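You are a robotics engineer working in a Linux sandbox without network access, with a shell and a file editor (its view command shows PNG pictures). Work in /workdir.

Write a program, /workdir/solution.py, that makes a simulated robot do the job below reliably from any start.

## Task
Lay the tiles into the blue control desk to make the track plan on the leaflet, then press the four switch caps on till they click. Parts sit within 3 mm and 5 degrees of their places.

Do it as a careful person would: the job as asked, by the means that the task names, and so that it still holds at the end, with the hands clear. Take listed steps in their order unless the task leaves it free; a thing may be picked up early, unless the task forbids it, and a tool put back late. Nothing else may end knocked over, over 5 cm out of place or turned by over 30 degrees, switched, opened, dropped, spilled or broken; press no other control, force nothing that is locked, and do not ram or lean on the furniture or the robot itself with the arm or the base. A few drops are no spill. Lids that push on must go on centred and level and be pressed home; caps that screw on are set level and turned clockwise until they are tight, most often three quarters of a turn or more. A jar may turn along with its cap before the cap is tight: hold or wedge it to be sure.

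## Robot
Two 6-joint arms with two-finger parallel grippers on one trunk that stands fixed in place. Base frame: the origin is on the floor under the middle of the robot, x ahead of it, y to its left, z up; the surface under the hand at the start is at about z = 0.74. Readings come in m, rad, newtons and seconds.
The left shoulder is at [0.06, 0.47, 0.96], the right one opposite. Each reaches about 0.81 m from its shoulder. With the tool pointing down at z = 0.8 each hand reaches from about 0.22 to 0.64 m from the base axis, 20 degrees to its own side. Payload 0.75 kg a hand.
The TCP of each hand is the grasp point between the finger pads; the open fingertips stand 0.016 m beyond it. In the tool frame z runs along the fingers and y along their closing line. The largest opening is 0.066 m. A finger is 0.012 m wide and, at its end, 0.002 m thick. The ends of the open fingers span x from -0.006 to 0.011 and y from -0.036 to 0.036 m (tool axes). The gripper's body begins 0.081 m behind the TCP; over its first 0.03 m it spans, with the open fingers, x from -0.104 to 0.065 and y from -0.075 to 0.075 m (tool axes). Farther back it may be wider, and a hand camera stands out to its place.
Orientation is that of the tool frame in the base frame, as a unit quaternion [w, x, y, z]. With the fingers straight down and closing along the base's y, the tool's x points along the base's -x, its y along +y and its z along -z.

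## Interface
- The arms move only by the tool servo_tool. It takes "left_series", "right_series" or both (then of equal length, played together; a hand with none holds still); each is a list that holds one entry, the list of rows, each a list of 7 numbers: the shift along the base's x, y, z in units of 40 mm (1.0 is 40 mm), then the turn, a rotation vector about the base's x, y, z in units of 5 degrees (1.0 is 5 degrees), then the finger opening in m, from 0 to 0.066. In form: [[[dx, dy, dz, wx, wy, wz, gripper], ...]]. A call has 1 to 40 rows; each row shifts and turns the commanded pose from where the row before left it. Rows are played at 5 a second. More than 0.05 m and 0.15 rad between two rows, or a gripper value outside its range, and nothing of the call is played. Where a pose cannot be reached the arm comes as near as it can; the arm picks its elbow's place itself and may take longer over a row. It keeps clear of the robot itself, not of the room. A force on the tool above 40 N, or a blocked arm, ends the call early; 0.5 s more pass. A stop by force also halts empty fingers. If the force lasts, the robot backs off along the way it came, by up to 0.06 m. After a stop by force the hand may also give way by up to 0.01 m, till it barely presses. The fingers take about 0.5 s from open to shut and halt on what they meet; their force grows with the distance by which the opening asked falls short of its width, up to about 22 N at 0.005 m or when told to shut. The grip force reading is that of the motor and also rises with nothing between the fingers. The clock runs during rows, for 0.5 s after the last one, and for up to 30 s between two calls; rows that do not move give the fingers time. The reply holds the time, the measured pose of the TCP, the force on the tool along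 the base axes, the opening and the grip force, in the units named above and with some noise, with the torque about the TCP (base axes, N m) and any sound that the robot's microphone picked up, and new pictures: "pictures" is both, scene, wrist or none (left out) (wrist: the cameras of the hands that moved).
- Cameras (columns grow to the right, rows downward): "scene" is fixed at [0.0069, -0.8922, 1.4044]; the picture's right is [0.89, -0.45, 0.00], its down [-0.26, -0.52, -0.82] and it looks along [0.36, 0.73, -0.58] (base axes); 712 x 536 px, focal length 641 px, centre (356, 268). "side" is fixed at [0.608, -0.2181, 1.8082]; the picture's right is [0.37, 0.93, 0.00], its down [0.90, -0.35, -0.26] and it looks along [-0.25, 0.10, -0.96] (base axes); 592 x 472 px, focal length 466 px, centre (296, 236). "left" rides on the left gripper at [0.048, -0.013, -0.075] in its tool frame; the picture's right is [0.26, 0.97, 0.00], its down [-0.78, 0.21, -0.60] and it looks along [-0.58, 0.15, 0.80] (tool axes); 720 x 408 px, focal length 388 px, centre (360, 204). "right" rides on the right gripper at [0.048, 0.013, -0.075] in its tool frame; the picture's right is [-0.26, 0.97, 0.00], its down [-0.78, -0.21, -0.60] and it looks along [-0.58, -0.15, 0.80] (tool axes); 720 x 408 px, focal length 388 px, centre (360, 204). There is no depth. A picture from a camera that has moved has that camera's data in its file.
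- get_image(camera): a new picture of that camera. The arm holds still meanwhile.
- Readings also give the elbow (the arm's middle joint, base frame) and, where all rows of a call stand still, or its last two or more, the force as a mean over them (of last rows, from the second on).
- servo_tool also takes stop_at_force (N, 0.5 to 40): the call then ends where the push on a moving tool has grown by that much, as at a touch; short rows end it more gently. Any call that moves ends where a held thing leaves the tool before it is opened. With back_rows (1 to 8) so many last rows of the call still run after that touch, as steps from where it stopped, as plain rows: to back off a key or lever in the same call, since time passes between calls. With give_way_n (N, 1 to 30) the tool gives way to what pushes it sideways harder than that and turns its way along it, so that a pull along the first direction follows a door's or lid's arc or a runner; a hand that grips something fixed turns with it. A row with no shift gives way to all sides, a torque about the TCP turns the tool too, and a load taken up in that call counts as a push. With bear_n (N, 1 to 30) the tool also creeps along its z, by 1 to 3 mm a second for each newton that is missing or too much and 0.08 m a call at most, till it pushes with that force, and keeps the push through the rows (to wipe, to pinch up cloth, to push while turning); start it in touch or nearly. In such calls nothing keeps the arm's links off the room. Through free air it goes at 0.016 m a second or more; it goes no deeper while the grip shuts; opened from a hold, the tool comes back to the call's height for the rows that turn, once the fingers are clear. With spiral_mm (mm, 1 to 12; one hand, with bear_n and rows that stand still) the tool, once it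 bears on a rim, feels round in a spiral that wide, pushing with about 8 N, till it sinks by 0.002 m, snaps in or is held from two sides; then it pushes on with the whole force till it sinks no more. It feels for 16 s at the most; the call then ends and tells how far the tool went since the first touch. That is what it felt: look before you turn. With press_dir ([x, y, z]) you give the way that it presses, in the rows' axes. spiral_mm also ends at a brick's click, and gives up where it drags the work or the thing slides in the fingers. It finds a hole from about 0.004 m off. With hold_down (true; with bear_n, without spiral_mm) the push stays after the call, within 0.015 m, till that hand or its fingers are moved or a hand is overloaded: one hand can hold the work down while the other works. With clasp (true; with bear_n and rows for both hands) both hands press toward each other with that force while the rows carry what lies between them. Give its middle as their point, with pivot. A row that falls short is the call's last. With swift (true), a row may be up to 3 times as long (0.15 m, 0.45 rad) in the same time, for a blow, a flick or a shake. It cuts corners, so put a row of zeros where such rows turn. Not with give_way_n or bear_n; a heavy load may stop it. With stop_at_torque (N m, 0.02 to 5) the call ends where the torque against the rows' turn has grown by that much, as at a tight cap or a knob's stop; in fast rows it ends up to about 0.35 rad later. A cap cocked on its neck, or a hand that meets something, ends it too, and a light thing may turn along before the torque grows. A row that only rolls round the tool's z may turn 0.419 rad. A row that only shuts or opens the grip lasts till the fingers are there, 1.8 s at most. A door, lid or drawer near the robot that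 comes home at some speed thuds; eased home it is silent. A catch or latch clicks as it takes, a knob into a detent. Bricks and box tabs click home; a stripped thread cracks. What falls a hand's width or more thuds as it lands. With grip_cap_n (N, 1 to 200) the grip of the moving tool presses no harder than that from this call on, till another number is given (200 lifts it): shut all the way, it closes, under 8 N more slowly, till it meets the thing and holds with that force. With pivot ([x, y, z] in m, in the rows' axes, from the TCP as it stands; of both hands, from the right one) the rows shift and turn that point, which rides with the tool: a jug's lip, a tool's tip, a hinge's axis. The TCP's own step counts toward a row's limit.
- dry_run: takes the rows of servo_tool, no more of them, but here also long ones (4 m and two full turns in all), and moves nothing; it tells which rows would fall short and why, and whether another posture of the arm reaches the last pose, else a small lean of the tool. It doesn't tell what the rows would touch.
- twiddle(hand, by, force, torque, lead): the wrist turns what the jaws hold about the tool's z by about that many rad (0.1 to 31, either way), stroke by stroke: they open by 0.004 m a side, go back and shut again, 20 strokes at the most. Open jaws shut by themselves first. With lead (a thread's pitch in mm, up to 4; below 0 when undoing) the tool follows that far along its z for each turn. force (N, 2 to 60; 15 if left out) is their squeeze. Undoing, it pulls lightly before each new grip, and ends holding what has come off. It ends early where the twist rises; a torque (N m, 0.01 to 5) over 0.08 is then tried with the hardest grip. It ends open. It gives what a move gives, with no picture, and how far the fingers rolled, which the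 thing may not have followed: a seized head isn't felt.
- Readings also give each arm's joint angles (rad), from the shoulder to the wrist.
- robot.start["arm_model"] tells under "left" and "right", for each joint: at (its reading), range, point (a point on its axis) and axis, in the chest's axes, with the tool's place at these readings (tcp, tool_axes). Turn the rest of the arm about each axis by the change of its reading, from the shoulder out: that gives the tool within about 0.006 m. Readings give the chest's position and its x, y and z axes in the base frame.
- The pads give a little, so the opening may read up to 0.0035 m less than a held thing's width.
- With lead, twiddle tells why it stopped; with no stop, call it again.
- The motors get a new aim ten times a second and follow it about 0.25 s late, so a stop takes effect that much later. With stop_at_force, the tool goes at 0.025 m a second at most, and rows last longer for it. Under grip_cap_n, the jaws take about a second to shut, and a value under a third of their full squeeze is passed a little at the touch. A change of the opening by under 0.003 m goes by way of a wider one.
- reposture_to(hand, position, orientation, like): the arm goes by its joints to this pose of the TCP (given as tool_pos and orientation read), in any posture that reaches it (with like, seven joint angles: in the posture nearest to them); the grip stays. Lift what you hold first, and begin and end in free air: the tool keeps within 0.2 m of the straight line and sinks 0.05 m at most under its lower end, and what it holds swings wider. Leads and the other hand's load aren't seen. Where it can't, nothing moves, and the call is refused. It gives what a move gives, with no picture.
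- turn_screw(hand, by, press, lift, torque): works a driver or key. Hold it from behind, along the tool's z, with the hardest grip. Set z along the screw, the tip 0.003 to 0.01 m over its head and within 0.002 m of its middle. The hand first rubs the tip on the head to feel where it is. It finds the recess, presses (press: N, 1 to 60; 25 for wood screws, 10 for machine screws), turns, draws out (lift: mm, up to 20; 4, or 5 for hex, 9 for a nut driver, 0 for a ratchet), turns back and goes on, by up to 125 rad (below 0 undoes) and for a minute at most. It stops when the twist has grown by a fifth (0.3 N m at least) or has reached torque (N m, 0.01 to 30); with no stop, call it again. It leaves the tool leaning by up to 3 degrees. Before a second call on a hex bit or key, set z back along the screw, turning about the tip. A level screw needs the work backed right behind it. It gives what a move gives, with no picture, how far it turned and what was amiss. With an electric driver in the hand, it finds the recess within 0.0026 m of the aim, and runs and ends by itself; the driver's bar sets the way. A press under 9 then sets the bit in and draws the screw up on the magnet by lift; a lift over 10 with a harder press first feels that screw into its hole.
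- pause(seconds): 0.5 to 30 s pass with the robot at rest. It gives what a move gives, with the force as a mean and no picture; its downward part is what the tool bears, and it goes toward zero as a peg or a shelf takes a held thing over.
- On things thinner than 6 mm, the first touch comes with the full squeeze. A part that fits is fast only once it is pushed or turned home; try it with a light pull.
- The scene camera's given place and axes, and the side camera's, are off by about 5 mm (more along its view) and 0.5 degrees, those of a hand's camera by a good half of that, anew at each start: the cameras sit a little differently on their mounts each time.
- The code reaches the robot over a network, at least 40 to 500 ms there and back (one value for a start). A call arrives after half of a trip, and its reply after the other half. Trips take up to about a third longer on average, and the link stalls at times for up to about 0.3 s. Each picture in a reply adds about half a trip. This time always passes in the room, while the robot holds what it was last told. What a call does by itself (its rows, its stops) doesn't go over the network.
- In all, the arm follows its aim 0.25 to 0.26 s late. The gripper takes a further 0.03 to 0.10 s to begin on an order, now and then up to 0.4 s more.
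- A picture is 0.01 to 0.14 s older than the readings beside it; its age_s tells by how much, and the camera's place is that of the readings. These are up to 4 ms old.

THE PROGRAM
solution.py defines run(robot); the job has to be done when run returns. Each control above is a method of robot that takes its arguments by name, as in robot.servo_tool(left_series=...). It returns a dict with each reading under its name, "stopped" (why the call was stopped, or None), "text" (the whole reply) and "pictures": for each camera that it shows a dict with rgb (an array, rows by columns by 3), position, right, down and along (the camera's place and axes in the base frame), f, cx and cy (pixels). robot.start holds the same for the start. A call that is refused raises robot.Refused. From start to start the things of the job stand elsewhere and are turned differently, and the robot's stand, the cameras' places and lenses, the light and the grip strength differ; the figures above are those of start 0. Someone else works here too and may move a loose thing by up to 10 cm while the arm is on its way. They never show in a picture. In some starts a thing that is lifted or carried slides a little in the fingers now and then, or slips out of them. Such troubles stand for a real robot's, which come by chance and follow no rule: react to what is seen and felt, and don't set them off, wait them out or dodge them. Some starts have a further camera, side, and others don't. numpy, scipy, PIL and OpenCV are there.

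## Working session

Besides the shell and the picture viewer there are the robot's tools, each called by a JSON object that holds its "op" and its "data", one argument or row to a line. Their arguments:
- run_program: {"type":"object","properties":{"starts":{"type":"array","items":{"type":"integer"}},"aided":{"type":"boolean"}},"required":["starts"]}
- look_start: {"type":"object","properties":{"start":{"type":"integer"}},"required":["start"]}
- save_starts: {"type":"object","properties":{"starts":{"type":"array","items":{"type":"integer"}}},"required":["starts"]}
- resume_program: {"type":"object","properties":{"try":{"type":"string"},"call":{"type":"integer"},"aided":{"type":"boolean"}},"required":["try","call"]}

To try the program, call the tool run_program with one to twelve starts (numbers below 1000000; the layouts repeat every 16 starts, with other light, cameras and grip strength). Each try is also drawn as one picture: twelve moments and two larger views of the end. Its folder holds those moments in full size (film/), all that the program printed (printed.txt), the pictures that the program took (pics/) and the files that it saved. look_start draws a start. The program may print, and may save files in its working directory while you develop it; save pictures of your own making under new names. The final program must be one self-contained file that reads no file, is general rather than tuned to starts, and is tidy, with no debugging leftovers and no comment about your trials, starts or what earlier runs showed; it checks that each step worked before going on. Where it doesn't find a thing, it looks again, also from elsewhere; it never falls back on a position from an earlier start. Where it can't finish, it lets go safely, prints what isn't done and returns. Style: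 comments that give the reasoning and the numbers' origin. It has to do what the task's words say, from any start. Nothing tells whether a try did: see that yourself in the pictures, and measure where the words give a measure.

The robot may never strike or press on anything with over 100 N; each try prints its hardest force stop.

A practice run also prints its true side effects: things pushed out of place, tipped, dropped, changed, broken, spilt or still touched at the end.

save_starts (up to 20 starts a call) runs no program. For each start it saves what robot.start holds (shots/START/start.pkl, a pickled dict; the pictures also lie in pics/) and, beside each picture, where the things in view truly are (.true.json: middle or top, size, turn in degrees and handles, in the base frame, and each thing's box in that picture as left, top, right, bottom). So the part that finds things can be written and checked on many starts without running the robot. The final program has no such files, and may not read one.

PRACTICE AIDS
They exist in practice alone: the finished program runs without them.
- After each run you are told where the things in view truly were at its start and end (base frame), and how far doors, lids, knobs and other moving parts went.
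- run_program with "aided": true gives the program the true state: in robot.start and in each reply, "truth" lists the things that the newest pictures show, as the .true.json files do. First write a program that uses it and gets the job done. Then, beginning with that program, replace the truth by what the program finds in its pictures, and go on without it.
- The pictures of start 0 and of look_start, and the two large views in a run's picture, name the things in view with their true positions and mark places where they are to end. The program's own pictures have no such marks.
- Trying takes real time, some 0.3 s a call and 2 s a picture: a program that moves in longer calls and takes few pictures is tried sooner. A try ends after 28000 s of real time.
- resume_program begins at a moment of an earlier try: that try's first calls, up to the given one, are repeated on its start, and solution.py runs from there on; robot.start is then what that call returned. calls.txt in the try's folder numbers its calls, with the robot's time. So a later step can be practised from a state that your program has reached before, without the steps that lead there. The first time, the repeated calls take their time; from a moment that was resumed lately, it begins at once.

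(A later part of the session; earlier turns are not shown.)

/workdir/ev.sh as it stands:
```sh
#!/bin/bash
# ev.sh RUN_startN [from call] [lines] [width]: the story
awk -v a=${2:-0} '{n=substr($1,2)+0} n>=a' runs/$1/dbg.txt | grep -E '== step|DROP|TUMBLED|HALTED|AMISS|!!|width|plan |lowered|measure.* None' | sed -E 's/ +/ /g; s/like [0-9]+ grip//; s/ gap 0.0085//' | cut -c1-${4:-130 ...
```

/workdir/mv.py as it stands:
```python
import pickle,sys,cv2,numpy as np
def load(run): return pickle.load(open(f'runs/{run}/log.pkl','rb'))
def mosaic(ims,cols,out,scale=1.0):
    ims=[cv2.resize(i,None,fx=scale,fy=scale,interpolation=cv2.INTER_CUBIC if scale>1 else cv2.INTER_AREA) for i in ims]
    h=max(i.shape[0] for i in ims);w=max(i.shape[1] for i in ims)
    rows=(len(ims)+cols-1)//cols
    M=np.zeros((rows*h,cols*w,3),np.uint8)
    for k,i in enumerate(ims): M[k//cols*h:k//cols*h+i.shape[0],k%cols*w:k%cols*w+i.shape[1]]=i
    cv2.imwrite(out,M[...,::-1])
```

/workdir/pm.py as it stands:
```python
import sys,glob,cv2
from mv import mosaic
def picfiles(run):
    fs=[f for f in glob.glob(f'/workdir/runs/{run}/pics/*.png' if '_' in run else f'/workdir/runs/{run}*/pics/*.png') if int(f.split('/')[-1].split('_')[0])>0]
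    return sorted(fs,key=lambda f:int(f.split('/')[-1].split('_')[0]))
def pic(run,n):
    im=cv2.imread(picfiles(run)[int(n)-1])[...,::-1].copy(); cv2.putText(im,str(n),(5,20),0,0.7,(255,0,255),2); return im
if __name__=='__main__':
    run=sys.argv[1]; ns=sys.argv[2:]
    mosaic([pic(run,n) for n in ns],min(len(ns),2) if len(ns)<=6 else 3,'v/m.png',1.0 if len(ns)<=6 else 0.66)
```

{"op": "run_program", "data": {
  "starts": [32,33,34,35,36,37,38,39,40,42,46,47],
  "aided": true
}}

```text
start 32: the program ran to its end; ended at 1297 s after 725 calls; force stops 0; side effects: none; picture: runs/019_start32/film.png
truly, at the start (base frame, m): buffer stop tile middle [0.372, -0.448, 0.751], turned -139.0 degrees; platform tile middle [0.55, 0.155, 0.751], turned 4.0 degrees; curve tile middle [0.458, -0.379, 0.751], turned 88.0 degrees; engine shed tile middle [0.632, 0.145, 0.751], turned 136.0 degrees; signal tile middle [0.297, 0.02, 0.751], turned -169.0 degrees; points tile middle [0.629, -0.421, 0.751], turned -179.0 degrees; points tile middle [0.478, 0.006, 0.751], turned -49.0 degrees; mirrored points tile middle [0.253, -0.096, 0.751], turned -100.0 degrees; blank tile middle [0.456, -0.481, 0.751], turned 76.0 degrees; curve tile middle [0.307, 0.094, 0.751], turned 80.0 degrees; straight tile middle [0.403, 0.134, 0.751], turned -120.0 degrees; turntable tile middle [0.37, -0.331, 0.751], turned 12.0 degrees; black switch cap middle [0.309, -0.148, 0.748], turned -178.0 degrees; black switch cap middle [0.422, -0.556, 0.748], turned 11.0 degrees; black switch cap middle [0.577, -0.474, 0.748], turned 151.0 degrees; green switch cap middle [0.452, 0.068, 0.748], turned -103.0 degrees
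truly, at the end (base frame, m): buffer stop tile middle [0.481, -0.086, 0.765], turned 90.0 degrees; platform tile middle [0.481, -0.132, 0.765], turned -90.0 degrees; curve tile middle [0.481, -0.178, 0.765], turned 0.0 degrees; engine shed tile middle [0.481, -0.224, 0.765], turned 0.0 degrees; signal tile middle [0.435, -0.086, 0.765], turned -90.0 degrees; points tile middle [0.435, -0.178, 0.765], turned 90.0 degrees; points tile middle [0.435, -0.132, 0.765], turned -90.0 degrees; mirrored points tile middle [0.435, -0.224, 0.765], turned -90.0 degrees; blank tile middle [0.389, -0.086, 0.765], turned -90.0 degrees; curve tile middle [0.389, -0.132, 0.765], turned 180.0 degrees; straight tile middle [0.389, -0.178, 0.765], turned 90.0 degrees; turntable tile middle [0.389, -0.224, 0.765], turned -90.0 degrees; black switch cap middle [0.435, -0.178, 0.785], turned -161.0 degrees; black switch cap middle [0.435, -0.132, 0.785], turned -139.0 degrees; black switch cap middle [0.435, -0.224, 0.785], turned 121.0 degrees; green switch cap middle [0.389, -0.224, 0.785], turned 169.0 degrees
The tiles are laid and the four caps have clicked on.

start 33: the program ran to its end; ended at 1222 s after 644 calls; force stops 0; side effects: none; picture: runs/019_start33/film.png
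truly, at the start (base frame, m): buffer stop tile middle [0.256, -0.216, 0.751], turned -26.0 degrees; platform tile middle [0.432, 0.243, 0.751], turned 93.0 degrees; curve tile middle [0.423, -0.293, 0.751], turned -67.0 degrees; engine shed tile middle [0.459, 0.154, 0.751], turned -145.0 degrees; signal tile middle [0.248, -0.054, 0.751], turned -22.0 degrees; points tile middle [0.261, -0.436, 0.751], turned -129.0 degrees; points tile middle [0.592, 0.181, 0.751], turned 175.0 degrees; mirrored points tile middle [0.33, 0.065, 0.751], turned 167.0 degrees; blank tile middle [0.609, -0.448, 0.751], turned 142.0 degrees; curve tile middle [0.372, 0.171, 0.751], turned 111.0 degrees; straight tile middle [0.215, 0.17, 0.751], turned 94.0 degrees; turntable tile middle [0.343, -0.422, 0.751], turned -27.0 degrees; black switch cap middle [0.291, 0.131, 0.748], turned -17.0 degrees; black switch cap middle [0.292, -0.308, 0.748], turned -166.0 degrees; black switch cap middle [0.487, -0.285, 0.748], turned 37.0 degrees; green switch cap middle [0.419, 0.041, 0.748], turned -44.0 degrees
truly, at the end (base frame, m): buffer stop tile middle [0.431, -0.036, 0.765], turned 90.0 degrees; platform tile middle [0.431, -0.082, 0.765], turned -90.0 degrees; curve tile middle [0.431, -0.128, 0.765], turned 0.0 degrees; engine shed tile middle [0.431, -0.174, 0.765], turned 0.0 degrees; signal tile middle [0.385, -0.036, 0.765], turned -90.0 degrees; points tile middle [0.385, -0.082, 0.765], turned -90.0 degrees; points tile middle [0.385, -0.128, 0.765], turned 90.0 degrees; mirrored points tile middle [0.385, -0.174, 0.765], turned -90.0 degrees; blank tile middle [0.339, -0.036, 0.765], turned 0.0 degrees; curve tile middle [0.339, -0.082, 0.765], turned 180.0 degrees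; straight tile middle [0.339, -0.128, 0.765], turned -90.0 degrees; turntable tile middle [0.339, -0.174, 0.765], turned -90.0 degrees; black switch cap middle [0.385, -0.174, 0.785], turned 169.0 degrees; black switch cap middle [0.385, -0.082, 0.785], turned -16.0 degrees; black switch cap middle [0.385, -0.128, 0.785], turned -82.0 degrees; green switch cap middle [0.339, -0.174, 0.785], turned 30.0 degrees
The tiles are laid and the four caps have clicked on.

start 34: the program ran to its end; ended at 1423 s after 693 calls; force stops 0; side effects: none; picture: runs/019_start34/film.png
truly, at the start (base frame, m): buffer stop tile middle [0.261, -0.117, 0.751], turned -1.0 degrees; platform tile middle [0.438, 0.123, 0.751], turned -105.0 degrees; curve tile middle [0.489, -0.474, 0.751], turned 137.0 degrees; engine shed tile middle [0.619, 0.217, 0.751], turned 149.0 degrees; signal tile middle [0.285, 0.021, 0.751], turned 122.0 degrees; points tile middle [0.533, -0.279, 0.751], turned 26.0 degrees; points tile middle [0.445, 0.191, 0.751], turned -176.0 degrees; mirrored points tile middle [0.358, -0.226, 0.751], turned 119.0 degrees; blank tile middle [0.64, -0.342, 0.751], turned 76.0 degrees; curve tile middle [0.493, 0.258, 0.751], turned 85.0 degrees; straight tile middle [0.352, 0.175, 0.751], turned 81.0 degrees; turntable tile middle [0.256, -0.287, 0.751], turned 166.0 degrees; black switch cap middle [0.296, 0.126, 0.748], turned -90.0 degrees; black switch cap middle [0.349, -0.321, 0.748], turned -178.0 degrees; black switch cap middle [0.483, -0.336, 0.748], turned -92.0 degrees; green switch cap middle [0.548, -0.093, 0.748], turned 124.0 degrees
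truly, at the end (base frame, m): buffer stop tile middle [0.481, 0.014, 0.765], turned 90.0 degrees; platform tile middle [0.481, -0.032, 0.765], turned -90.0 degrees; curve tile middle [0.481, -0.078, 0.765], turned 0.0 degrees; engine shed tile middle [0.481, -0.124, 0.765], turned 0.0 degrees; signal tile middle [0.435, 0.014, 0.765], turned -90.0 degrees; points tile middle [0.435, -0.032, 0.765], turned -90.0 degrees; points tile middle [0.435, -0.078, 0.765], turned 90.0 degrees; mirrored points tile middle [0.436, -0.124, 0.765], turned -90.0 degrees; blank tile middle [0.389, 0.014, 0.765], turned 0.0 degrees; curve tile middle [0.389, -0.032, 0.765], turned -180.0 degrees; straight tile middle [0.389, -0.078, 0.765], turned 90.0 degrees; turntable tile middle [0.39, -0.124, 0.765], turned -89.0 degrees; black switch cap middle [0.435, -0.078, 0.785], turned 166.0 degrees; black switch cap middle [0.436, -0.124, 0.785], turned 144.0 degrees; black switch cap middle [0.435, -0.032, 0.786], turned 132.0 degrees; green switch cap middle [0.39, -0.124, 0.785], turned 70.0 degrees
The tiles are laid and the four caps have clicked on.

start 35: the program ran to its end; ended at 1371 s after 810 calls; force stops 0; side effects: none; picture: runs/019_start35/film.png
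truly, at the start (base frame, m): buffer stop tile middle [0.464, -0.281, 0.751], turned -115.0 degrees; platform tile middle [0.456, 0.181, 0.751], turned -66.0 degrees; curve tile middle [0.301, -0.246, 0.751], turned 96.0 degrees; engine shed tile middle [0.534, 0.196, 0.751], turned -179.0 degrees; signal tile middle [0.263, 0.077, 0.751], turned -152.0 degrees; points tile middle [0.529, -0.163, 0.751], turned 95.0 degrees; points tile middle [0.487, 0.297, 0.751], turned 135.0 degrees; mirrored points tile middle [0.274, 0.231, 0.751], turned 161.0 degrees; blank tile middle [0.387, -0.205, 0.751], turned 85.0 degrees; curve tile middle [0.604, 0.269, 0.751], turned -104.0 degrees; straight tile middle [0.355, 0.149, 0.751], turned 7.0 degrees; turntable tile middle [0.28, -0.061, 0.751], turned -173.0 degrees; black switch cap middle [0.661, 0.291, 0.748], turned -168.0 degrees; black switch cap middle [0.372, -0.284, 0.748], turned -49.0 degrees; black switch cap middle [0.592, -0.315, 0.748], turned -10.0 degrees; green switch cap middle [0.379, 0.237, 0.748], turned -125.0 degrees
truly, at the end (base frame, m): buffer stop tile middle [0.481, 0.064, 0.765], turned 90.0 degrees; platform tile middle [0.481, 0.018, 0.765], turned -90.0 degrees; curve tile middle [0.481, -0.028, 0.765], turned 0.0 degrees; engine shed tile middle [0.481, -0.074, 0.765], turned 0.0 degrees; signal tile middle [0.435, 0.064, 0.765], turned -90.0 degrees; points tile middle [0.435, -0.028, 0.765], turned 90.0 degrees; points tile middle [0.435, 0.018, 0.765], turned -90.0 degrees; mirrored points tile middle [0.435, -0.074, 0.765], turned -90.0 degrees; blank tile middle [0.389, 0.064, 0.765], turned -90.0 degrees; curve tile middle [0.389, 0.018, 0.765], turned -180.0 degrees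; straight tile middle [0.389, -0.028, 0.765], turned -90.0 degrees; turntable tile middle [0.389, -0.074, 0.765], turned -90.0 degrees; black switch cap middle [0.435, -0.028, 0.785], turned 132.0 degrees; black switch cap middle [0.435, 0.018, 0.785], turned 86.0 degrees; black switch cap middle [0.435, -0.074, 0.785], turned 110.0 degrees; green switch cap middle [0.389, -0.074, 0.785], turned 85.0 degrees
The tiles are laid and the four caps have clicked on.

start 36: the program ran to its end; ended at 1188 s after 657 calls; force stops 0; side effects: none; picture: runs/019_start36/film.png
truly, at the start (base frame, m): buffer stop tile middle [0.323, -0.251, 0.751], turned 179.0 degrees; platform tile middle [0.679, 0.233, 0.751], turned -128.0 degrees; curve tile middle [0.455, -0.239, 0.751], turned 29.0 degrees; engine shed tile middle [0.402, 0.211, 0.751], turned -84.0 degrees; signal tile middle [0.29, 0.095, 0.751], turned -179.0 degrees; points tile middle [0.467, -0.35, 0.751], turned -30.0 degrees; points tile middle [0.44, 0.125, 0.751], turned -21.0 degrees; mirrored points tile middle [0.235, -0.175, 0.751], turned -128.0 degrees; blank tile middle [0.217, -0.3, 0.751], turned -87.0 degrees; curve tile middle [0.477, 0.224, 0.751], turned 101.0 degrees; straight tile middle [0.255, 0.176, 0.751], turned -180.0 degrees; turntable tile middle [0.376, -0.354, 0.751], turned 10.0 degrees; black switch cap middle [0.617, 0.194, 0.748], turned 95.0 degrees; black switch cap middle [0.384, -0.232, 0.748], turned -175.0 degrees; black switch cap middle [0.537, -0.361, 0.748], turned -150.0 degrees; green switch cap middle [0.291, 0.234, 0.748], turned 14.0 degrees
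truly, at the end (base frame, m): buffer stop tile middle [0.431, 0.014, 0.765], turned 90.0 degrees; platform tile middle [0.431, -0.032, 0.765], turned -90.0 degrees; curve tile middle [0.431, -0.078, 0.765], turned 0.0 degrees; engine shed tile middle [0.431, -0.124, 0.765], turned 0.0 degrees; signal tile middle [0.385, 0.014, 0.765], turned -90.0 degrees; points tile middle [0.385, -0.078, 0.765], turned 90.0 degrees; points tile middle [0.385, -0.032, 0.765], turned -90.0 degrees; mirrored points tile middle [0.385, -0.124, 0.765], turned -90.0 degrees; blank tile middle [0.339, 0.014, 0.765], turned 90.0 degrees; curve tile middle [0.339, -0.032, 0.765], turned -180.0 degrees; straight tile middle [0.339, -0.078, 0.765], turned -90.0 degrees; turntable tile middle [0.339, -0.124, 0.765], turned -90.0 degrees; black switch cap middle [0.385, -0.124, 0.785], turned 149.0 degrees; black switch cap middle [0.385, -0.032, 0.785], turned -81.0 degrees; black switch cap middle [0.385, -0.078, 0.785], turned -34.0 degrees; green switch cap middle [0.339, -0.124, 0.786], turned 163.0 degrees
The tiles are laid and the four caps have clicked on.

start 37: the program ran to its end; ended at 2185 s after 1163 calls; force stops 0; side effects: none; picture: runs/019_start37/film.png
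truly, at the start (base frame, m): buffer stop tile middle [0.557, -0.469, 0.751], turned -15.0 degrees; platform tile middle [0.549, 0.213, 0.751], turned -23.0 degrees; curve tile middle [0.549, -0.548, 0.751], turned -90.0 degrees; engine shed tile middle [0.423, 0.211, 0.751], turned -25.0 degrees; signal tile middle [0.321, -0.1, 0.751], turned -105.0 degrees; points tile middle [0.467, -0.377, 0.751], turned -89.0 degrees; points tile middle [0.546, 0.061, 0.751], turned 119.0 degrees; mirrored points tile middle [0.335, -0.181, 0.751], turned -63.0 degrees; blank tile middle [0.676, -0.44, 0.751], turned 16.0 degrees; curve tile middle [0.409, 0.123, 0.751], turned -114.0 degrees; straight tile middle [0.285, -0.021, 0.751], turned -86.0 degrees; turntable tile middle [0.557, -0.291, 0.751], turned 16.0 degrees; black switch cap middle [0.486, 0.044, 0.748], turned -127.0 degrees; black switch cap middle [0.329, -0.247, 0.748], turned 159.0 degrees; black switch cap middle [0.42, -0.443, 0.748], turned -13.0 degrees; green switch cap middle [0.554, 0.123, 0.748], turned -125.0 degrees
truly, at the end (base frame, m): buffer stop tile middle [0.531, -0.036, 0.765], turned 90.0 degrees; platform tile middle [0.531, -0.082, 0.765], turned -90.0 degrees; curve tile middle [0.531, -0.128, 0.765], turned 0.0 degrees; engine shed tile middle [0.531, -0.174, 0.765], turned 0.0 degrees; signal tile middle [0.485, -0.036, 0.765], turned -90.0 degrees; points tile middle [0.485, -0.082, 0.765], turned -90.0 degrees; points tile middle [0.485, -0.128, 0.765], turned 90.0 degrees; mirrored points tile middle [0.485, -0.173, 0.765], turned -90.0 degrees; blank tile middle [0.439, -0.036, 0.765], turned 0.0 degrees; curve tile middle [0.439, -0.082, 0.765], turned -180.0 degrees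; straight tile middle [0.439, -0.128, 0.765], turned 90.0 degrees; turntable tile middle [0.439, -0.173, 0.765], turned -90.0 degrees; black switch cap middle [0.485, -0.128, 0.785], turned 161.0 degrees; black switch cap middle [0.485, -0.082, 0.785], turned 54.0 degrees; black switch cap middle [0.485, -0.174, 0.785], turned 15.0 degrees; green switch cap middle [0.439, -0.174, 0.785], turned 146.0 degrees
The tiles are laid and the four caps have clicked on.

start 38: the program ran to its end; ended at 1510 s after 779 calls; force stops 0; side effects: none; picture: runs/019_start38/film.png
truly, at the start (base frame, m): buffer stop tile middle [0.447, -0.209, 0.751], turned 167.0 degrees; platform tile middle [0.544, 0.099, 0.751], turned -20.0 degrees; curve tile middle [0.328, -0.096, 0.751], turned -91.0 degrees; engine shed tile middle [0.315, 0.194, 0.751], turned 120.0 degrees; signal tile middle [0.306, 0.016, 0.751], turned -165.0 degrees; points tile middle [0.583, -0.216, 0.751], turned -109.0 degrees; points tile middle [0.582, 0.239, 0.751], turned 176.0 degrees; mirrored points tile middle [0.288, -0.298, 0.751], turned -27.0 degrees; blank tile middle [0.342, -0.402, 0.751], turned -66.0 degrees; curve tile middle [0.486, 0.182, 0.751], turned -90.0 degrees; straight tile middle [0.441, 0.268, 0.751], turned -1.0 degrees; turntable tile middle [0.605, -0.314, 0.751], turned -18.0 degrees; black switch cap middle [0.72, 0.284, 0.748], turned 2.0 degrees; black switch cap middle [0.635, -0.375, 0.748], turned -117.0 degrees; black switch cap middle [0.605, -0.046, 0.748], turned 7.0 degrees; green switch cap middle [0.446, 0.089, 0.748], turned 156.0 degrees
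truly, at the end (base frame, m): buffer stop tile middle [0.531, 0.014, 0.765], turned 90.0 degrees; platform tile middle [0.531, -0.032, 0.765], turned -90.0 degrees; curve tile middle [0.531, -0.078, 0.765], turned 0.0 degrees; engine shed tile middle [0.531, -0.124, 0.765], turned 0.0 degrees; signal tile middle [0.485, 0.014, 0.765], turned -90.0 degrees; points tile middle [0.485, -0.032, 0.765], turned -90.0 degrees; points tile middle [0.485, -0.078, 0.765], turned 90.0 degrees; mirrored points tile middle [0.485, -0.124, 0.765], turned -90.0 degrees; blank tile middle [0.439, 0.014, 0.765], turned 90.0 degrees; curve tile middle [0.439, -0.032, 0.765], turned -180.0 degrees; straight tile middle [0.439, -0.078, 0.765], turned -90.0 degrees; turntable tile middle [0.439, -0.124, 0.765], turned -90.0 degrees; black switch cap middle [0.485, -0.032, 0.785], turned 2.0 degrees; black switch cap middle [0.485, -0.078, 0.785], turned 131.0 degrees; black switch cap middle [0.485, -0.124, 0.785], turned 148.0 degrees; green switch cap middle [0.439, -0.124, 0.785], turned 117.0 degrees
The tiles are laid and the four caps have clicked on.

start 39: the program ran to its end; ended at 1343 s after 680 calls; force stops 0; side effects: none; picture: runs/019_start39/film.png
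truly, at the start (base frame, m): buffer stop tile middle [0.272, -0.132, 0.751], turned 108.0 degrees; platform tile middle [0.661, 0.345, 0.751], turned 42.0 degrees; curve tile middle [0.584, -0.283, 0.751], turned 110.0 degrees; engine shed tile middle [0.666, 0.244, 0.751], turned 146.0 degrees; signal tile middle [0.445, -0.195, 0.751], turned 147.0 degrees; points tile middle [0.662, -0.353, 0.751], turned 30.0 degrees; points tile middle [0.448, 0.238, 0.751], turned 174.0 degrees; mirrored points tile middle [0.262, -0.041, 0.751], turned -130.0 degrees; blank tile middle [0.423, -0.32, 0.751], turned 27.0 degrees; curve tile middle [0.379, 0.161, 0.751], turned 24.0 degrees; straight tile middle [0.242, 0.241, 0.751], turned 158.0 degrees; turntable tile middle [0.485, -0.433, 0.751], turned -93.0 degrees; black switch cap middle [0.53, 0.25, 0.748], turned -92.0 degrees; black switch cap middle [0.312, -0.399, 0.748], turned -26.0 degrees; black switch cap middle [0.273, -0.22, 0.748], turned 67.0 degrees; green switch cap middle [0.234, 0.067, 0.748], turned -104.0 degrees
truly, at the end (base frame, m): buffer stop tile middle [0.481, 0.064, 0.765], turned 90.0 degrees; platform tile middle [0.481, 0.018, 0.765], turned -90.0 degrees; curve tile middle [0.481, -0.028, 0.765], turned 0.0 degrees; engine shed tile middle [0.481, -0.074, 0.765], turned 0.0 degrees; signal tile middle [0.435, 0.064, 0.765], turned -90.0 degrees; points tile middle [0.435, -0.028, 0.765], turned 90.0 degrees; points tile middle [0.435, 0.018, 0.765], turned -90.0 degrees; mirrored points tile middle [0.435, -0.074, 0.765], turned -90.0 degrees; blank tile middle [0.389, 0.064, 0.765], turned -90.0 degrees; curve tile middle [0.389, 0.018, 0.765], turned 180.0 degrees; straight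 tile middle [0.389, -0.028, 0.765], turned -90.0 degrees; turntable tile middle [0.389, -0.074, 0.765], turned -90.0 degrees; black switch cap middle [0.435, -0.074, 0.785], turned -94.0 degrees; black switch cap middle [0.435, -0.028, 0.785], turned -69.0 degrees; black switch cap middle [0.435, 0.018, 0.785], turned -6.0 degrees; green switch cap middle [0.389, -0.074, 0.785], turned -137.0 degrees
The tiles are laid and the four caps have clicked on.

start 40: the program ran to its end; ended at 1258 s after 708 calls; force stops 0; side effects: none; picture: runs/019_start40/film.png
truly, at the start (base frame, m): buffer stop tile middle [0.344, -0.442, 0.751], turned 111.0 degrees; platform tile middle [0.541, 0.037, 0.751], turned 58.0 degrees; curve tile middle [0.6, -0.413, 0.751], turned 86.0 degrees; engine shed tile middle [0.522, 0.134, 0.751], turned 49.0 degrees; signal tile middle [0.284, -0.328, 0.751], turned -30.0 degrees; points tile middle [0.454, -0.366, 0.751], turned 41.0 degrees; points tile middle [0.319, -0.091, 0.751], turned 111.0 degrees; mirrored points tile middle [0.303, -0.245, 0.751], turned -86.0 degrees; blank tile middle [0.712, -0.398, 0.751], turned 4.0 degrees; curve tile middle [0.442, 0.021, 0.751], turned 80.0 degrees; straight tile middle [0.321, 0.046, 0.751], turned -113.0 degrees; turntable tile middle [0.403, -0.514, 0.751], turned 99.0 degrees; black switch cap middle [0.63, 0.16, 0.748], turned 22.0 degrees; black switch cap middle [0.497, -0.539, 0.748], turned -45.0 degrees; black switch cap middle [0.522, -0.473, 0.748], turned -14.0 degrees; green switch cap middle [0.336, 0.138, 0.748], turned -62.0 degrees
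truly, at the end (base frame, m): buffer stop tile middle [0.531, -0.086, 0.765], turned 90.0 degrees; platform tile middle [0.531, -0.132, 0.765], turned -90.0 degrees; curve tile middle [0.531, -0.178, 0.765], turned 0.0 degrees; engine shed tile middle [0.531, -0.224, 0.765], turned 0.0 degrees; signal tile middle [0.485, -0.086, 0.765], turned -90.0 degrees; points tile middle [0.485, -0.178, 0.765], turned 90.0 degrees; points tile middle [0.485, -0.132, 0.765], turned -90.0 degrees; mirrored points tile middle [0.485, -0.224, 0.765], turned -90.0 degrees; blank tile middle [0.439, -0.086, 0.765], turned 0.0 degrees; curve tile middle [0.439, -0.132, 0.765], turned 180.0 degrees; straight tile middle [0.439, -0.178, 0.765], turned 90.0 degrees; turntable tile middle [0.439, -0.224, 0.765], turned -90.0 degrees; black switch cap middle [0.485, -0.224, 0.785], turned 109.0 degrees; black switch cap middle [0.485, -0.178, 0.785], turned -164.0 degrees; black switch cap middle [0.485, -0.132, 0.785], turned 3.0 degrees; green switch cap middle [0.439, -0.224, 0.785], turned 135.0 degrees
The tiles are laid and the four caps have clicked on.

start 42: the program ran to its end; ended at 1460 s after 795 calls; force stops 0; side effects: none; picture: runs/019_start42/film.png
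truly, at the start (base frame, m): buffer stop tile middle [0.377, -0.394, 0.751], turned -155.0 degrees; platform tile middle [0.463, 0.128, 0.751], turned -139.0 degrees; curve tile middle [0.329, -0.484, 0.751], turned 68.0 degrees; engine shed tile middle [0.673, 0.24, 0.751], turned -93.0 degrees; signal tile middle [0.294, -0.107, 0.751], turned 169.0 degrees; points tile middle [0.252, -0.274, 0.751], turned -41.0 degrees; points tile middle [0.617, 0.169, 0.751], turned -128.0 degrees; mirrored points tile middle [0.389, -0.287, 0.751], turned 80.0 degrees; blank tile middle [0.5, -0.273, 0.751], turned -33.0 degrees; curve tile middle [0.292, 0.131, 0.751], turned 104.0 degrees; straight tile middle [0.365, 0.046, 0.751], turned 0.0 degrees; turntable tile middle [0.303, -0.187, 0.751], turned -172.0 degrees; black switch cap middle [0.371, 0.105, 0.748], turned -96.0 degrees; black switch cap middle [0.627, -0.408, 0.748], turned -7.0 degrees; black switch cap middle [0.473, -0.565, 0.748], turned -81.0 degrees; green switch cap middle [0.55, 0.12, 0.748], turned -99.0 degrees
truly, at the end (base frame, m): buffer stop tile middle [0.481, -0.036, 0.765], turned 90.0 degrees; platform tile middle [0.481, -0.082, 0.765], turned -90.0 degrees; curve tile middle [0.481, -0.128, 0.765], turned 0.0 degrees; engine shed tile middle [0.481, -0.174, 0.765], turned 0.0 degrees; signal tile middle [0.435, -0.036, 0.765], turned -90.0 degrees; points tile middle [0.435, -0.082, 0.765], turned -90.0 degrees; points tile middle [0.435, -0.128, 0.765], turned 90.0 degrees; mirrored points tile middle [0.435, -0.174, 0.765], turned -90.0 degrees; blank tile middle [0.389, -0.036, 0.765], turned 0.0 degrees; curve tile middle [0.389, -0.082, 0.765], turned -180.0 degrees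; straight tile middle [0.389, -0.128, 0.765], turned 90.0 degrees; turntable tile middle [0.389, -0.174, 0.765], turned -90.0 degrees; black switch cap middle [0.435, -0.082, 0.785], turned 92.0 degrees; black switch cap middle [0.435, -0.128, 0.785], turned -80.0 degrees; black switch cap middle [0.435, -0.174, 0.785], turned 24.0 degrees; green switch cap middle [0.389, -0.174, 0.785], turned 97.0 degrees
The tiles are laid and the four caps have clicked on.

start 46: the program ran to its end; ended at 1218 s after 745 calls; force stops 0; side effects: none; picture: runs/019_start46/film.png
truly, at the start (base frame, m): buffer stop tile middle [0.355, -0.272, 0.751], turned -134.0 degrees; platform tile middle [0.425, 0.204, 0.751], turned 167.0 degrees; curve tile middle [0.522, -0.336, 0.751], turned 140.0 degrees; engine shed tile middle [0.589, 0.159, 0.751], turned -88.0 degrees; signal tile middle [0.309, 0.041, 0.751], turned 172.0 degrees; points tile middle [0.316, -0.347, 0.751], turned -180.0 degrees; points tile middle [0.559, 0.237, 0.751], turned 20.0 degrees; mirrored points tile middle [0.318, -0.156, 0.751], turned -130.0 degrees; blank tile middle [0.6, -0.333, 0.751], turned -62.0 degrees; curve tile middle [0.492, 0.221, 0.751], turned -180.0 degrees; straight tile middle [0.417, 0.118, 0.751], turned -100.0 degrees; turntable tile middle [0.434, -0.442, 0.751], turned -129.0 degrees; black switch cap middle [0.655, 0.258, 0.748], turned 87.0 degrees; black switch cap middle [0.569, -0.264, 0.748], turned 78.0 degrees; black switch cap middle [0.599, -0.172, 0.748], turned -67.0 degrees; green switch cap middle [0.454, 0.285, 0.748], turned -159.0 degrees
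truly, at the end (base frame, m): buffer stop tile middle [0.532, 0.015, 0.765], turned 91.0 degrees; platform tile middle [0.532, -0.031, 0.765], turned -90.0 degrees; curve tile middle [0.533, -0.077, 0.765], turned 1.0 degrees; engine shed tile middle [0.533, -0.123, 0.765], turned 1.0 degrees; signal tile middle [0.486, 0.014, 0.765], turned -89.0 degrees; points tile middle [0.486, -0.032, 0.765], turned -89.0 degrees; points tile middle [0.487, -0.078, 0.765], turned 91.0 degrees; mirrored points tile middle [0.487, -0.124, 0.765], turned -89.0 degrees; blank tile middle [0.44, 0.013, 0.765], turned -89.0 degrees; curve tile middle [0.44, -0.033, 0.765], turned -179.0 degrees; straight tile middle [0.441, -0.078, 0.765], turned -89.0 degrees; turntable tile middle [0.441, -0.124, 0.765], turned -90.0 degrees; black switch cap middle [0.487, -0.124, 0.785], turned 42.0 degrees; black switch cap middle [0.486, -0.032, 0.785], turned 137.0 degrees; black switch cap middle [0.487, -0.078, 0.785], turned -44.0 degrees; green switch cap middle [0.441, -0.125, 0.785], turned 158.0 degrees
The tiles are laid and the four caps have clicked on.

start 47: the program ran to its end; ended at 1937 s after 707 calls; force stops 0; side effects: none; picture: runs/019_start47/film.png
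truly, at the start (base frame, m): buffer stop tile middle [0.498, -0.323, 0.751], turned 141.0 degrees; platform tile middle [0.591, 0.256, 0.751], turned -106.0 degrees; curve tile middle [0.325, -0.504, 0.751], turned 1.0 degrees; engine shed tile middle [0.43, 0.06, 0.751], turned 85.0 degrees; signal tile middle [0.375, 0.13, 0.751], turned 104.0 degrees; points tile middle [0.37, -0.258, 0.751], turned -89.0 degrees; points tile middle [0.285, 0.163, 0.751], turned 104.0 degrees; mirrored points tile middle [0.237, -0.304, 0.751], turned -144.0 degrees; blank tile middle [0.693, -0.444, 0.751], turned -122.0 degrees; curve tile middle [0.308, 0.052, 0.751], turned 171.0 degrees; straight tile middle [0.491, 0.215, 0.751], turned -3.0 degrees; turntable tile middle [0.607, -0.375, 0.751], turned 19.0 degrees; black switch cap middle [0.494, 0.07, 0.748], turned -110.0 degrees; black switch cap middle [0.584, -0.489, 0.748], turned 107.0 degrees; black switch cap middle [0.296, -0.11, 0.748], turned 166.0 degrees; green switch cap middle [0.681, 0.159, 0.748], turned 63.0 degrees
truly, at the end (base frame, m): buffer stop tile middle [0.48, -0.039, 0.765], turned 90.0 degrees; platform tile middle [0.48, -0.085, 0.765], turned -90.0 degrees; curve tile middle [0.479, -0.131, 0.765], turned 0.0 degrees; engine shed tile middle [0.479, -0.177, 0.765], turned 0.0 degrees; signal tile middle [0.434, -0.038, 0.765], turned -91.0 degrees; points tile middle [0.434, -0.084, 0.765], turned -90.0 degrees; points tile middle [0.433, -0.13, 0.765], turned 90.0 degrees; mirrored points tile middle [0.433, -0.176, 0.765], turned -90.0 degrees; blank tile middle [0.388, -0.038, 0.765], turned -90.0 degrees; curve tile middle [0.388, -0.084, 0.765], turned 180.0 degrees; straight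 tile middle [0.387, -0.13, 0.765], turned 90.0 degrees; turntable tile middle [0.387, -0.176, 0.765], turned -90.0 degrees; black switch cap middle [0.433, -0.176, 0.785], turned -117.0 degrees; black switch cap middle [0.433, -0.13, 0.785], turned 18.0 degrees; black switch cap middle [0.434, -0.084, 0.785], turned -135.0 degrees; green switch cap middle [0.112, 0.166, 0.056], turned -179.0 degrees
Stopped: a part could not be found, reached or fitted.  Not done: green cap.
```

```bash
cd /workdir; for d in runs/019_start*; do echo "$d $(tail -1 $d/dbg.txt) drops $(grep -c DROP $d/dbg.txt) tumbled $(grep -c TUMBLED $d/dbg.txt) slips $(grep -c 'left the tool' $d/dbg.txt) oor $(grep -c 'out of reach' $d/dbg.txt) pops $(grep -c "pop" $d/dbg.txt)"; done; ./ev.sh 019_start47 590 45 120
```

```text
runs/019_start32 c724 p143 1297s real 1214 s, cpu 100 s drops 4 tumbled 5 slips 0 oor 1 pops 0
runs/019_start33 c644 p122 1222s real 1101 s, cpu 61 s drops 4 tumbled 2 slips 0 oor 0 pops 0
runs/019_start34 c693 p133 1423s real 1257 s, cpu 62 s drops 4 tumbled 2 slips 0 oor 0 pops 0
runs/019_start35 c810 p156 1372s real 1310 s, cpu 127 s drops 7 tumbled 8 slips 0 oor 0 pops 0
runs/019_start36 c657 p123 1188s real 1117 s, cpu 74 s drops 5 tumbled 4 slips 0 oor 0 pops 0
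runs/019_start37 c1162 p220 2185s real 2113 s, cpu 270 s drops 6 tumbled 17 slips 0 oor 1 pops 0
runs/019_start38 c778 p151 1510s real 1387 s, cpu 105 s drops 5 tumbled 4 slips 0 oor 0 pops 0
runs/019_start39 c680 p133 1343s real 1173 s, cpu 48 s drops 7 tumbled 1 slips 0 oor 0 pops 0
runs/019_start40 c708 p137 1258s real 1161 s, cpu 67 s drops 6 tumbled 2 slips 0 oor 0 pops 0
runs/019_start42 c794 p151 1460s real 1371 s, cpu 126 s drops 4 tumbled 6 slips 0 oor 0 pops 0
runs/019_start46 c745 p140 1218s real 1161 s, cpu 60 s drops 4 tumbled 2 slips 0 oor 0 pops 0
runs/019_start47 c707 p169 1937s real 1953 s, cpu 367 s drops 3 tumbled 48 slips 0 oor 0 pops 0
c590 p118 1241s == step green cap 1
c592 p119 1245s TUMBLED green cap 0.00 None
c595 p120 1268s TUMBLED green cap 0.00 None
c597 p121 1275s TUMBLED green cap 0.00 None
c599 p122 1290s TUMBLED green cap 0.00 None
c601 p123 1296s TUMBLED green cap 0.00 None
c603 p124 1306s TUMBLED green cap 0.00 None
c605 p125 1317s TUMBLED green cap 0.00 None
c607 p126 1328s TUMBLED green cap 0.00 None
c609 p127 1343s TUMBLED green cap 0.00 None
c611 p128 1351s TUMBLED green cap 0.00 None
c613 p129 1359s TUMBLED green cap 0.00 None
c615 p130 1367s TUMBLED green cap 0.00 None
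c617 p131 1385s TUMBLED green cap 0.00 None
c620 p132 1401s TUMBLED green cap 0.00 None
c622 p133 1423s TUMBLED green cap 0.00 None
c624 p134 1441s TUMBLED green cap 0.00 None
c624 p134 1441s == step green cap 0
c628 p136 1458s measure green cap 0.39 1.00 None [0.156, 0.201, 0.916] [-1.3 3.7 0. ] [ 0. -0. -0.]
c628 p136 1458s AMISS green cap False
c630 p137 1464s TUMBLED green cap 0.00 None
c632 p138 1484s TUMBLED green cap 0.00 None
c635 p139 1513s TUMBLED green cap 0.00 None
c637 p140 1524s TUMBLED green cap 0.00 None
c639 p141 1533s TUMBLED green cap 0.00 None
c641 p142 1549s TUMBLED green cap 0.00 None
c643 p143 1558s TUMBLED green cap 0.00 None
c645 p144 1581s TUMBLED green cap 0.00 None
c648 p145 1595s TUMBLED green cap 0.00 None
c650 p146 1606s TUMBLED green cap 0.00 None
c652 p147 1618s TUMBLED green cap 0.00 None
c654 p148 1624s TUMBLED green cap 0.00 None
c657 p149 1645s TUMBLED green cap 0.00 None
c660 p150 1661s TUMBLED green cap 0.00 None
c662 p151 1682s TUMBLED green cap 0.00 None
c664 p152 1696s TUMBLED green cap 0.00 None
c664 p152 1696s == step green cap 0
c666 p153 1710s measure green cap 0.42 1.00 None [0.11, 0.11, 0.92] [-0.7 -2.9 0. ] [ 0.1 0. -0. ]
c666 p153 1710s AMISS green cap False
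c669 p154 1723s TUMBLED green cap 0.00 None
c672 p155 1752s TUMBLED green cap 0.00 None
c674 p156 1762s TUMBLED green cap 0.00 None
c676 p157 1772s TUMBLED green cap 0.00 None
c678 p158 1786s TUMBLED green cap 0.00 None
c680 p159 1802s TUMBLED green cap 0.00 None
```

```bash
cd /workdir && for s in 46 47; do echo "--- $s"; grep -E "  desk |== step|DROP" runs/019_start$s/dbg.txt | sed -E 's/ +/ /g' | awk '/== step|DROP/{last=$0; next} {n=split($0,a,"[][]"); split(a[6],b," "); if ((b[1]-px)^2+(b[2]-py)^2>2.5) print $1,$2,"after",last,"->",a[6]; px=b[1]; py=b[2]}' | head -20; done; grep "== step" runs/019_start37/dbg.txt | awk '$NF>=5' | head -40 | tr '\n' ';'
```

```text
--- 46
--- 47
c546 p113 after c530 p108 1116s == step black cap 4 ->  2.5 -1.7 -0.3
c332 p75 648s == step points 5;c339 p76 660s == step points 6;c346 p77 671s == step points 7;c353 p78 681s == step points 8;c360 p79 692s == step points 9;c366 p80 702s == step points 10;c373 p81 712s == step points 11;c380 p82 723s == step points 12;c387 p83 734s == step points 13;c393 p84 748s == step points 14;c400 p85 764s == step points 15;c705 p144 1434s == step points 5;c713 p145 1446s == step points 6;c721 p146 1458s == step points 7;c728 p147 1470s == step points 8;c735 p148 1481s == step points 9;c742 p149 1492s == step points 10;c749 p150 1503s == step points 11;c756 p151 1515s == step points 12;c763 p152 1526s == step points 13;c788 p156 1565s == step points 14;c809 p160 1596s == step points 15;
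```

```bash
cd /workdir && ./ev.sh 019_start47 500 26 120; echo; ./ev.sh 019_start37 290 42 125; grep -h "out of reach" runs/019_start3[27]/dbg.txt | cut -c1-220
```

```text
c504 p98 1035s width 18.7 [-1.9 5.4 4.5] [ 0.2 1.8 -0.5]
c508 p99 1043s DROP black cap [475.7 14.8 848. ]
c508 p99 1043s HALTED 0.0 [475.8 14.3 844.2]
c511 p99 1049s == step black cap 1
c513 p100 1052s measure black cap 0.36 1.00 None [0.044, 0.178, 0.92] [-6.8 -0.9 -0.1] [-0. -0. -0.]
c513 p100 1052s AMISS black cap False
c515 p101 1062s plan black cap right  0 tilt -30 part tilt 0 total 2.54 direct 2.54
c518 p102 1074s measure black cap 0.33 1.00 None [0.035, 0.203, 0.893] [ -0.4 -12.3 1.5] [0. 0.1 0. ]
c518 p102 1074s == step black cap 2
c520 p103 1080s measure black cap 0.31 1.00 None [0.035, 0.203, 0.893] [-5.1 3.2 -0. ] [ 0. 0.1 -0. ]
c520 p103 1080s AMISS black cap False
c522 p104 1088s plan black cap right  0 tilt -30 part tilt 0 total 2.44 direct 2.44
c524 p105 1094s measure black cap 0.58 1.00 None [0.036, 0.176, 0.918] [-0.2 0.6 -0.1] [-0.1 0.1 -0. ]
c524 p105 1094s == step black cap 3
c526 p106 1101s measure black cap 0.28 1.00 None [0.036, 0.176, 0.918] [-4.6 -1.6 -0. ] [-0. 0. 0.]
c526 p106 1101s AMISS black cap False
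c528 p107 1109s plan black cap right  0 tilt -30 part tilt 0 total 2.49 direct 2.49
c530 p108 1116s measure black cap 0.58 1.00 None [0.045, 0.18, 0.918] [ 0.5 -0.3 -0.7] [-0.1 0.1 -0. ]
c530 p108 1116s == step black cap 4
c532 p109 1122s measure black cap 0.28 1.00 None [0.045, 0.18, 0.918] [-3.7 -4. -0. ] [-0. 0. -0.]
c532 p109 1122s AMISS black cap False
c534 p110 1131s plan black cap right  0 tilt 25 part tilt 0 total 2.52 direct 2.49
c542 p111 1147s width 18.9 [ 1.1 -9.5 -2.7] [ 1.2 0.4 -0.7]
c552 p113 1167s lowered: short 2.5 left 0.2 [ 0.2 -0. 2.7] [ 0. 0.1 -0.1]
c557 p114 1174s == step black cap 5
c557 p114 1174s plan black cap right  0 tilt 5 part tilt 0 total 0.01 direct 0.01

c293 p67 545s DROP points [528.1 13.9 848. ]
c293 p67 545s HALTED 0.0 [526.4 10.6 843.2]
c296 p67 549s == step points 1
c298 p68 552s measure points 0.41 0.93 None [0.218, 0.229, 0.861] [-1.6 -1. -0.2] [-0. -2.3 0.1]
c298 p68 552s AMISS points False
c300 p69 559s TUMBLED points 0.86 [463. 42.2 751.7] [116.6 109.9 24.5]
c302 p70 572s TUMBLED points 0.91 [464.6 42.3 750.7] [ 4.3 155. 0.4]
c305 p71 592s TUMBLED points 0.96 [462.6 42.6 748.3] [ 3.8 154.8 0.2]
c305 p71 592s plan points left  8 tilt -15 part tilt 155 total 14.31 direct inf
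c305 p71 592s plan points left  3 tilt 15 part tilt 155 total 8.25 direct inf
c315 p72 620s == step points 2
c315 p72 620s plan points left  8 tilt -16 part tilt 154 total 14.00 direct inf
c315 p72 620s plan points left  3 tilt 15 part tilt 154 total 8.25 direct inf
c322 p73 632s == step points 3
c322 p73 632s plan points left  8 tilt -24 part tilt 156 total 15.50 direct inf gap 0.004
c322 p73 632s plan points left  3 tilt 15 part tilt 156 total 8.25 direct inf
c330 p74 643s == step points 4
c330 p74 643s plan points left  8 tilt -14 part tilt 156 total 15.50 direct inf gap 0.004
c330 p74 643s plan points left  3 tilt 15 part tilt 156 total 8.25 direct inf
c332 p75 648s == step points 5
c332 p75 648s plan points left  13 tilt 39 part tilt 173 total 11.83 direct inf
c339 p76 660s == step points 6
c339 p76 660s plan points left  13 tilt 41 part tilt 179 total 8.53 direct inf
c346 p77 671s == step points 7
c346 p77 671s plan points left  13 tilt 41 part tilt 179 total 8.55 direct inf
c353 p78 681s == step points 8
c353 p78 681s plan points left  13 tilt 41 part tilt 179 total 8.55 direct inf
c360 p79 692s == step points 9
c360 p79 692s plan points left  13 tilt 41 part tilt 179 total 8.68 direct inf
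c366 p80 702s == step points 10
c366 p80 702s plan points left  13 tilt 41 part tilt 179 total 8.62 direct inf
c373 p81 712s == step points 11
c373 p81 712s plan points left  13 tilt 41 part tilt 179 total 8.58 direct inf
c380 p82 723s == step points 12
c380 p82 723s plan points left  13 tilt 41 part tilt 179 total 8.65 direct inf
c387 p83 734s == step points 13
c387 p83 734s plan points left  10 tilt -21 part tilt 179 total 14.00 direct inf
c393 p84 748s == step points 14
c393 p84 748s plan points left  13 tilt 40 part tilt 179 total 8.50 direct inf
c400 p85 764s == step points 15
c400 p85 764s plan points left  13 tilt 41 part tilt 179 total 8.50 direct inf
c407 p86 774s == step mirrored points 0
c648 p129 1170s   !! None ['left hand out of reach, approached as far as the arm can: row 19 (row 19: joint 2 at its end (1 is at the shoulder); short by 0.003 m and 0.052 rad)']
c488 p100 958s   !! None ["left hand out of reach, approached as far as the arm can: row 8 (row 8: the arm would meet the robot's body; short by 0.003 m and 0.017 rad)"]
```

```bash
cd /workdir && awk '{n=substr($1,2)+0} (n>=305 && n<=322) || (n>=339 && n<=346)' runs/019_start37/dbg.txt | sed -E 's/ +/ /g' | cut -c1-150; python3 - <<'EOF'
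from pm import *
mosaic([pic('019_start37',n) for n in (71,72,77)]+[pic('019_start47',n) for n in (102,105,111)],3,'v/m.png',0.66)
EOF
./ev.sh 019_start47 575 8
```

```text
c305 p71 592s notice [('curve', [409.0, 125.0]), ('green cap', [554.0, 125.0])] 8
c305 p71 592s TUMBLED points 0.96 [462.6 42.6 748.3] [ 3.8 154.8 0.2]
c305 p71 592s plan points left like 0 grip 8 tilt -15 part tilt 155 total 14.31 direct inf gap 0.0085
c305 p71 592s plan points left like 0 grip 3 tilt 15 part tilt 155 total 8.25 direct inf gap 0.0085
c305 p71 592s travel left [458.6 45. 810.8] room 20
c307 p71 611s arrived [-4.9 -2.1 1.9] [ 1.7 -1.5 -0.6]
c308 p72 612s measure points 0.89 1.00 ok [0.028, 0.028, 0.563] [-2.6 0.2 -2.2] [-0. -0.9 -0. ]
c310 p72 614s nudge [ 0.5 -0.1 -5.6] shift [ 2.2 -1.8 -2.1] left [ 1.2 -0.9 1.1] slack [ 2.5 14.2 -7. -1.9 2.2 0.9] load -0.4
c311 p72 616s nudge [ 0.7 -0.4 -5.2] shift [ 1.1 -0.9 -6. ] left [ 0. -0. 1.] slack [ 2.5 13.3 -7. -3. -3.5 2. ] load -0.6
c312 p72 617s nudge [-0.3 0.3 -4.8] shift [-4.6 0.5 -5.6] left [-0.7 1.3 -1.5] slack [-2.5 16. 3.6 -3. 2.3 1.9] load 0.8
c313 p72 618s nudge [-0.5 1. -6.2] shift [ 1.6 2.8 -7. ] left [-0.4 1.8 -4.1] slack [ 2.5 16. 7. -3. -4. 2. ] load 1.3
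c314 p72 619s nudge [-0.3 1.4 -4.1] shift [-0.4 1.4 -4.1] left [-1.2 3. -3.4] slack [ 2.5 16. 7. -3. -3.1 2. ] load 4.2
c315 p72 620s == step points 2
c315 p72 620s plan points left like 0 grip 8 tilt -16 part tilt 154 total 14.00 direct inf gap 0.0085
c315 p72 620s plan points left like 0 grip 3 tilt 15 part tilt 154 total 8.25 direct inf gap 0.0085
c315 p72 620s travel left [459.9 45.2 813.8] room 20
c316 p72 624s arrived [ 1.1 1.6 -2.6] [ 0.1 0.3 -0.1]
c317 p73 625s measure points 0.91 1.00 ok [0.028, 0.028, 0.563] [ 1.6 -0.7 0.1] [ 0.3 1.8 -0. ]
c319 p73 628s nudge [-1.3 0. -5.4] shift [-4.7 -0.4 -8.3] left [ 0.3 -0.7 2. ] slack [-2.5 9. 7. -3. -4. 2. ] load -0.0
c320 p73 629s nudge [-0.1 -0.3 -4.7] shift [-1.2 0.5 -8.4] left [-0. 0.4 0.1] slack [-2.5 14. 7. -3. -4. 2. ] load 0.0
c321 p73 630s nudge [-0.3 0.6 -4.7] shift [ 0.7 2.1 -5.7] left [-1.1 1.9 -0.8] slack [ 1.1 16. 7. -3. -2.2 2. ] load 5.4
c322 p73 632s == step points 3
c322 p73 632s plan points left like 0 grip 8 tilt -24 part tilt 156 total 15.50 direct inf gap 0.004
c322 p73 632s plan points left like 0 grip 3 tilt 15 part tilt 156 total 8.25 direct inf gap 0.0085
c322 p73 632s travel left [458.7 44.5 813.1] room 20
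c339 p76 660s == step points 6
c339 p76 660s plan points left like 0 grip 13 tilt 41 part tilt 179 total 8.53 direct inf gap 0.0085
c339 p76 660s travel left [450.2 67.2 800.6] room 20
c340 p76 663s arrived [-0.2 -0.6 -1.1] [ 0.2 -0.3 0.1]
c341 p77 664s measure points 0.87 1.00 ok [0.028, 0.028, 0.563] [ 0.3 -0.6 0.3] [0.4 0.7 0.2]
c343 p77 667s nudge [ 1.7 1.1 -5.5] shift [ 3.3 2.8 -5.5] left [-0.4 0.4 0.7] slack [ 2.5 16. -7. -3. -4. 2. ] load 1.0
c344 p77 668s nudge [-1.1 0.9 -5.3] shift [-7. 1.8 -9. ] left [-1.4 1.9 -2.4] slack [-2.5 16. 7. -3. -1.5 2. ] load 2.1
c345 p77 669s nudge [-1.7 1.9 -6.5] shift [ 0.6 3.7 -6.5] left [-2. 2.3 -6.2] slack [ 2.5 16. 7. -3. -3.6 2. ] load 5.0
c346 p77 671s == step points 7
c346 p77 671s plan points left like 0 grip 13 tilt 41 part tilt 179 total 8.55 direct inf gap 0.0085
c346 p77 671s travel left [450.8 67.1 800.2] room 20
c583 p117 1228s width 18.7 [ 0.9 -1.2 0.5] [-0.3 0.7 0. ]
c587 p118 1235s !! None ['heard: thud, thud']
c587 p118 1235s DROP green cap [625.9 105.1 848. ]
c587 p118 1235s HALTED 0.0 [627.8 103.1 845. ]
c590 p118 1241s == step green cap 1
c592 p119 1245s TUMBLED green cap 0.00 None
c595 p120 1268s TUMBLED green cap 0.00 None
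c597 p121 1275s TUMBLED green cap 0.00 None
```

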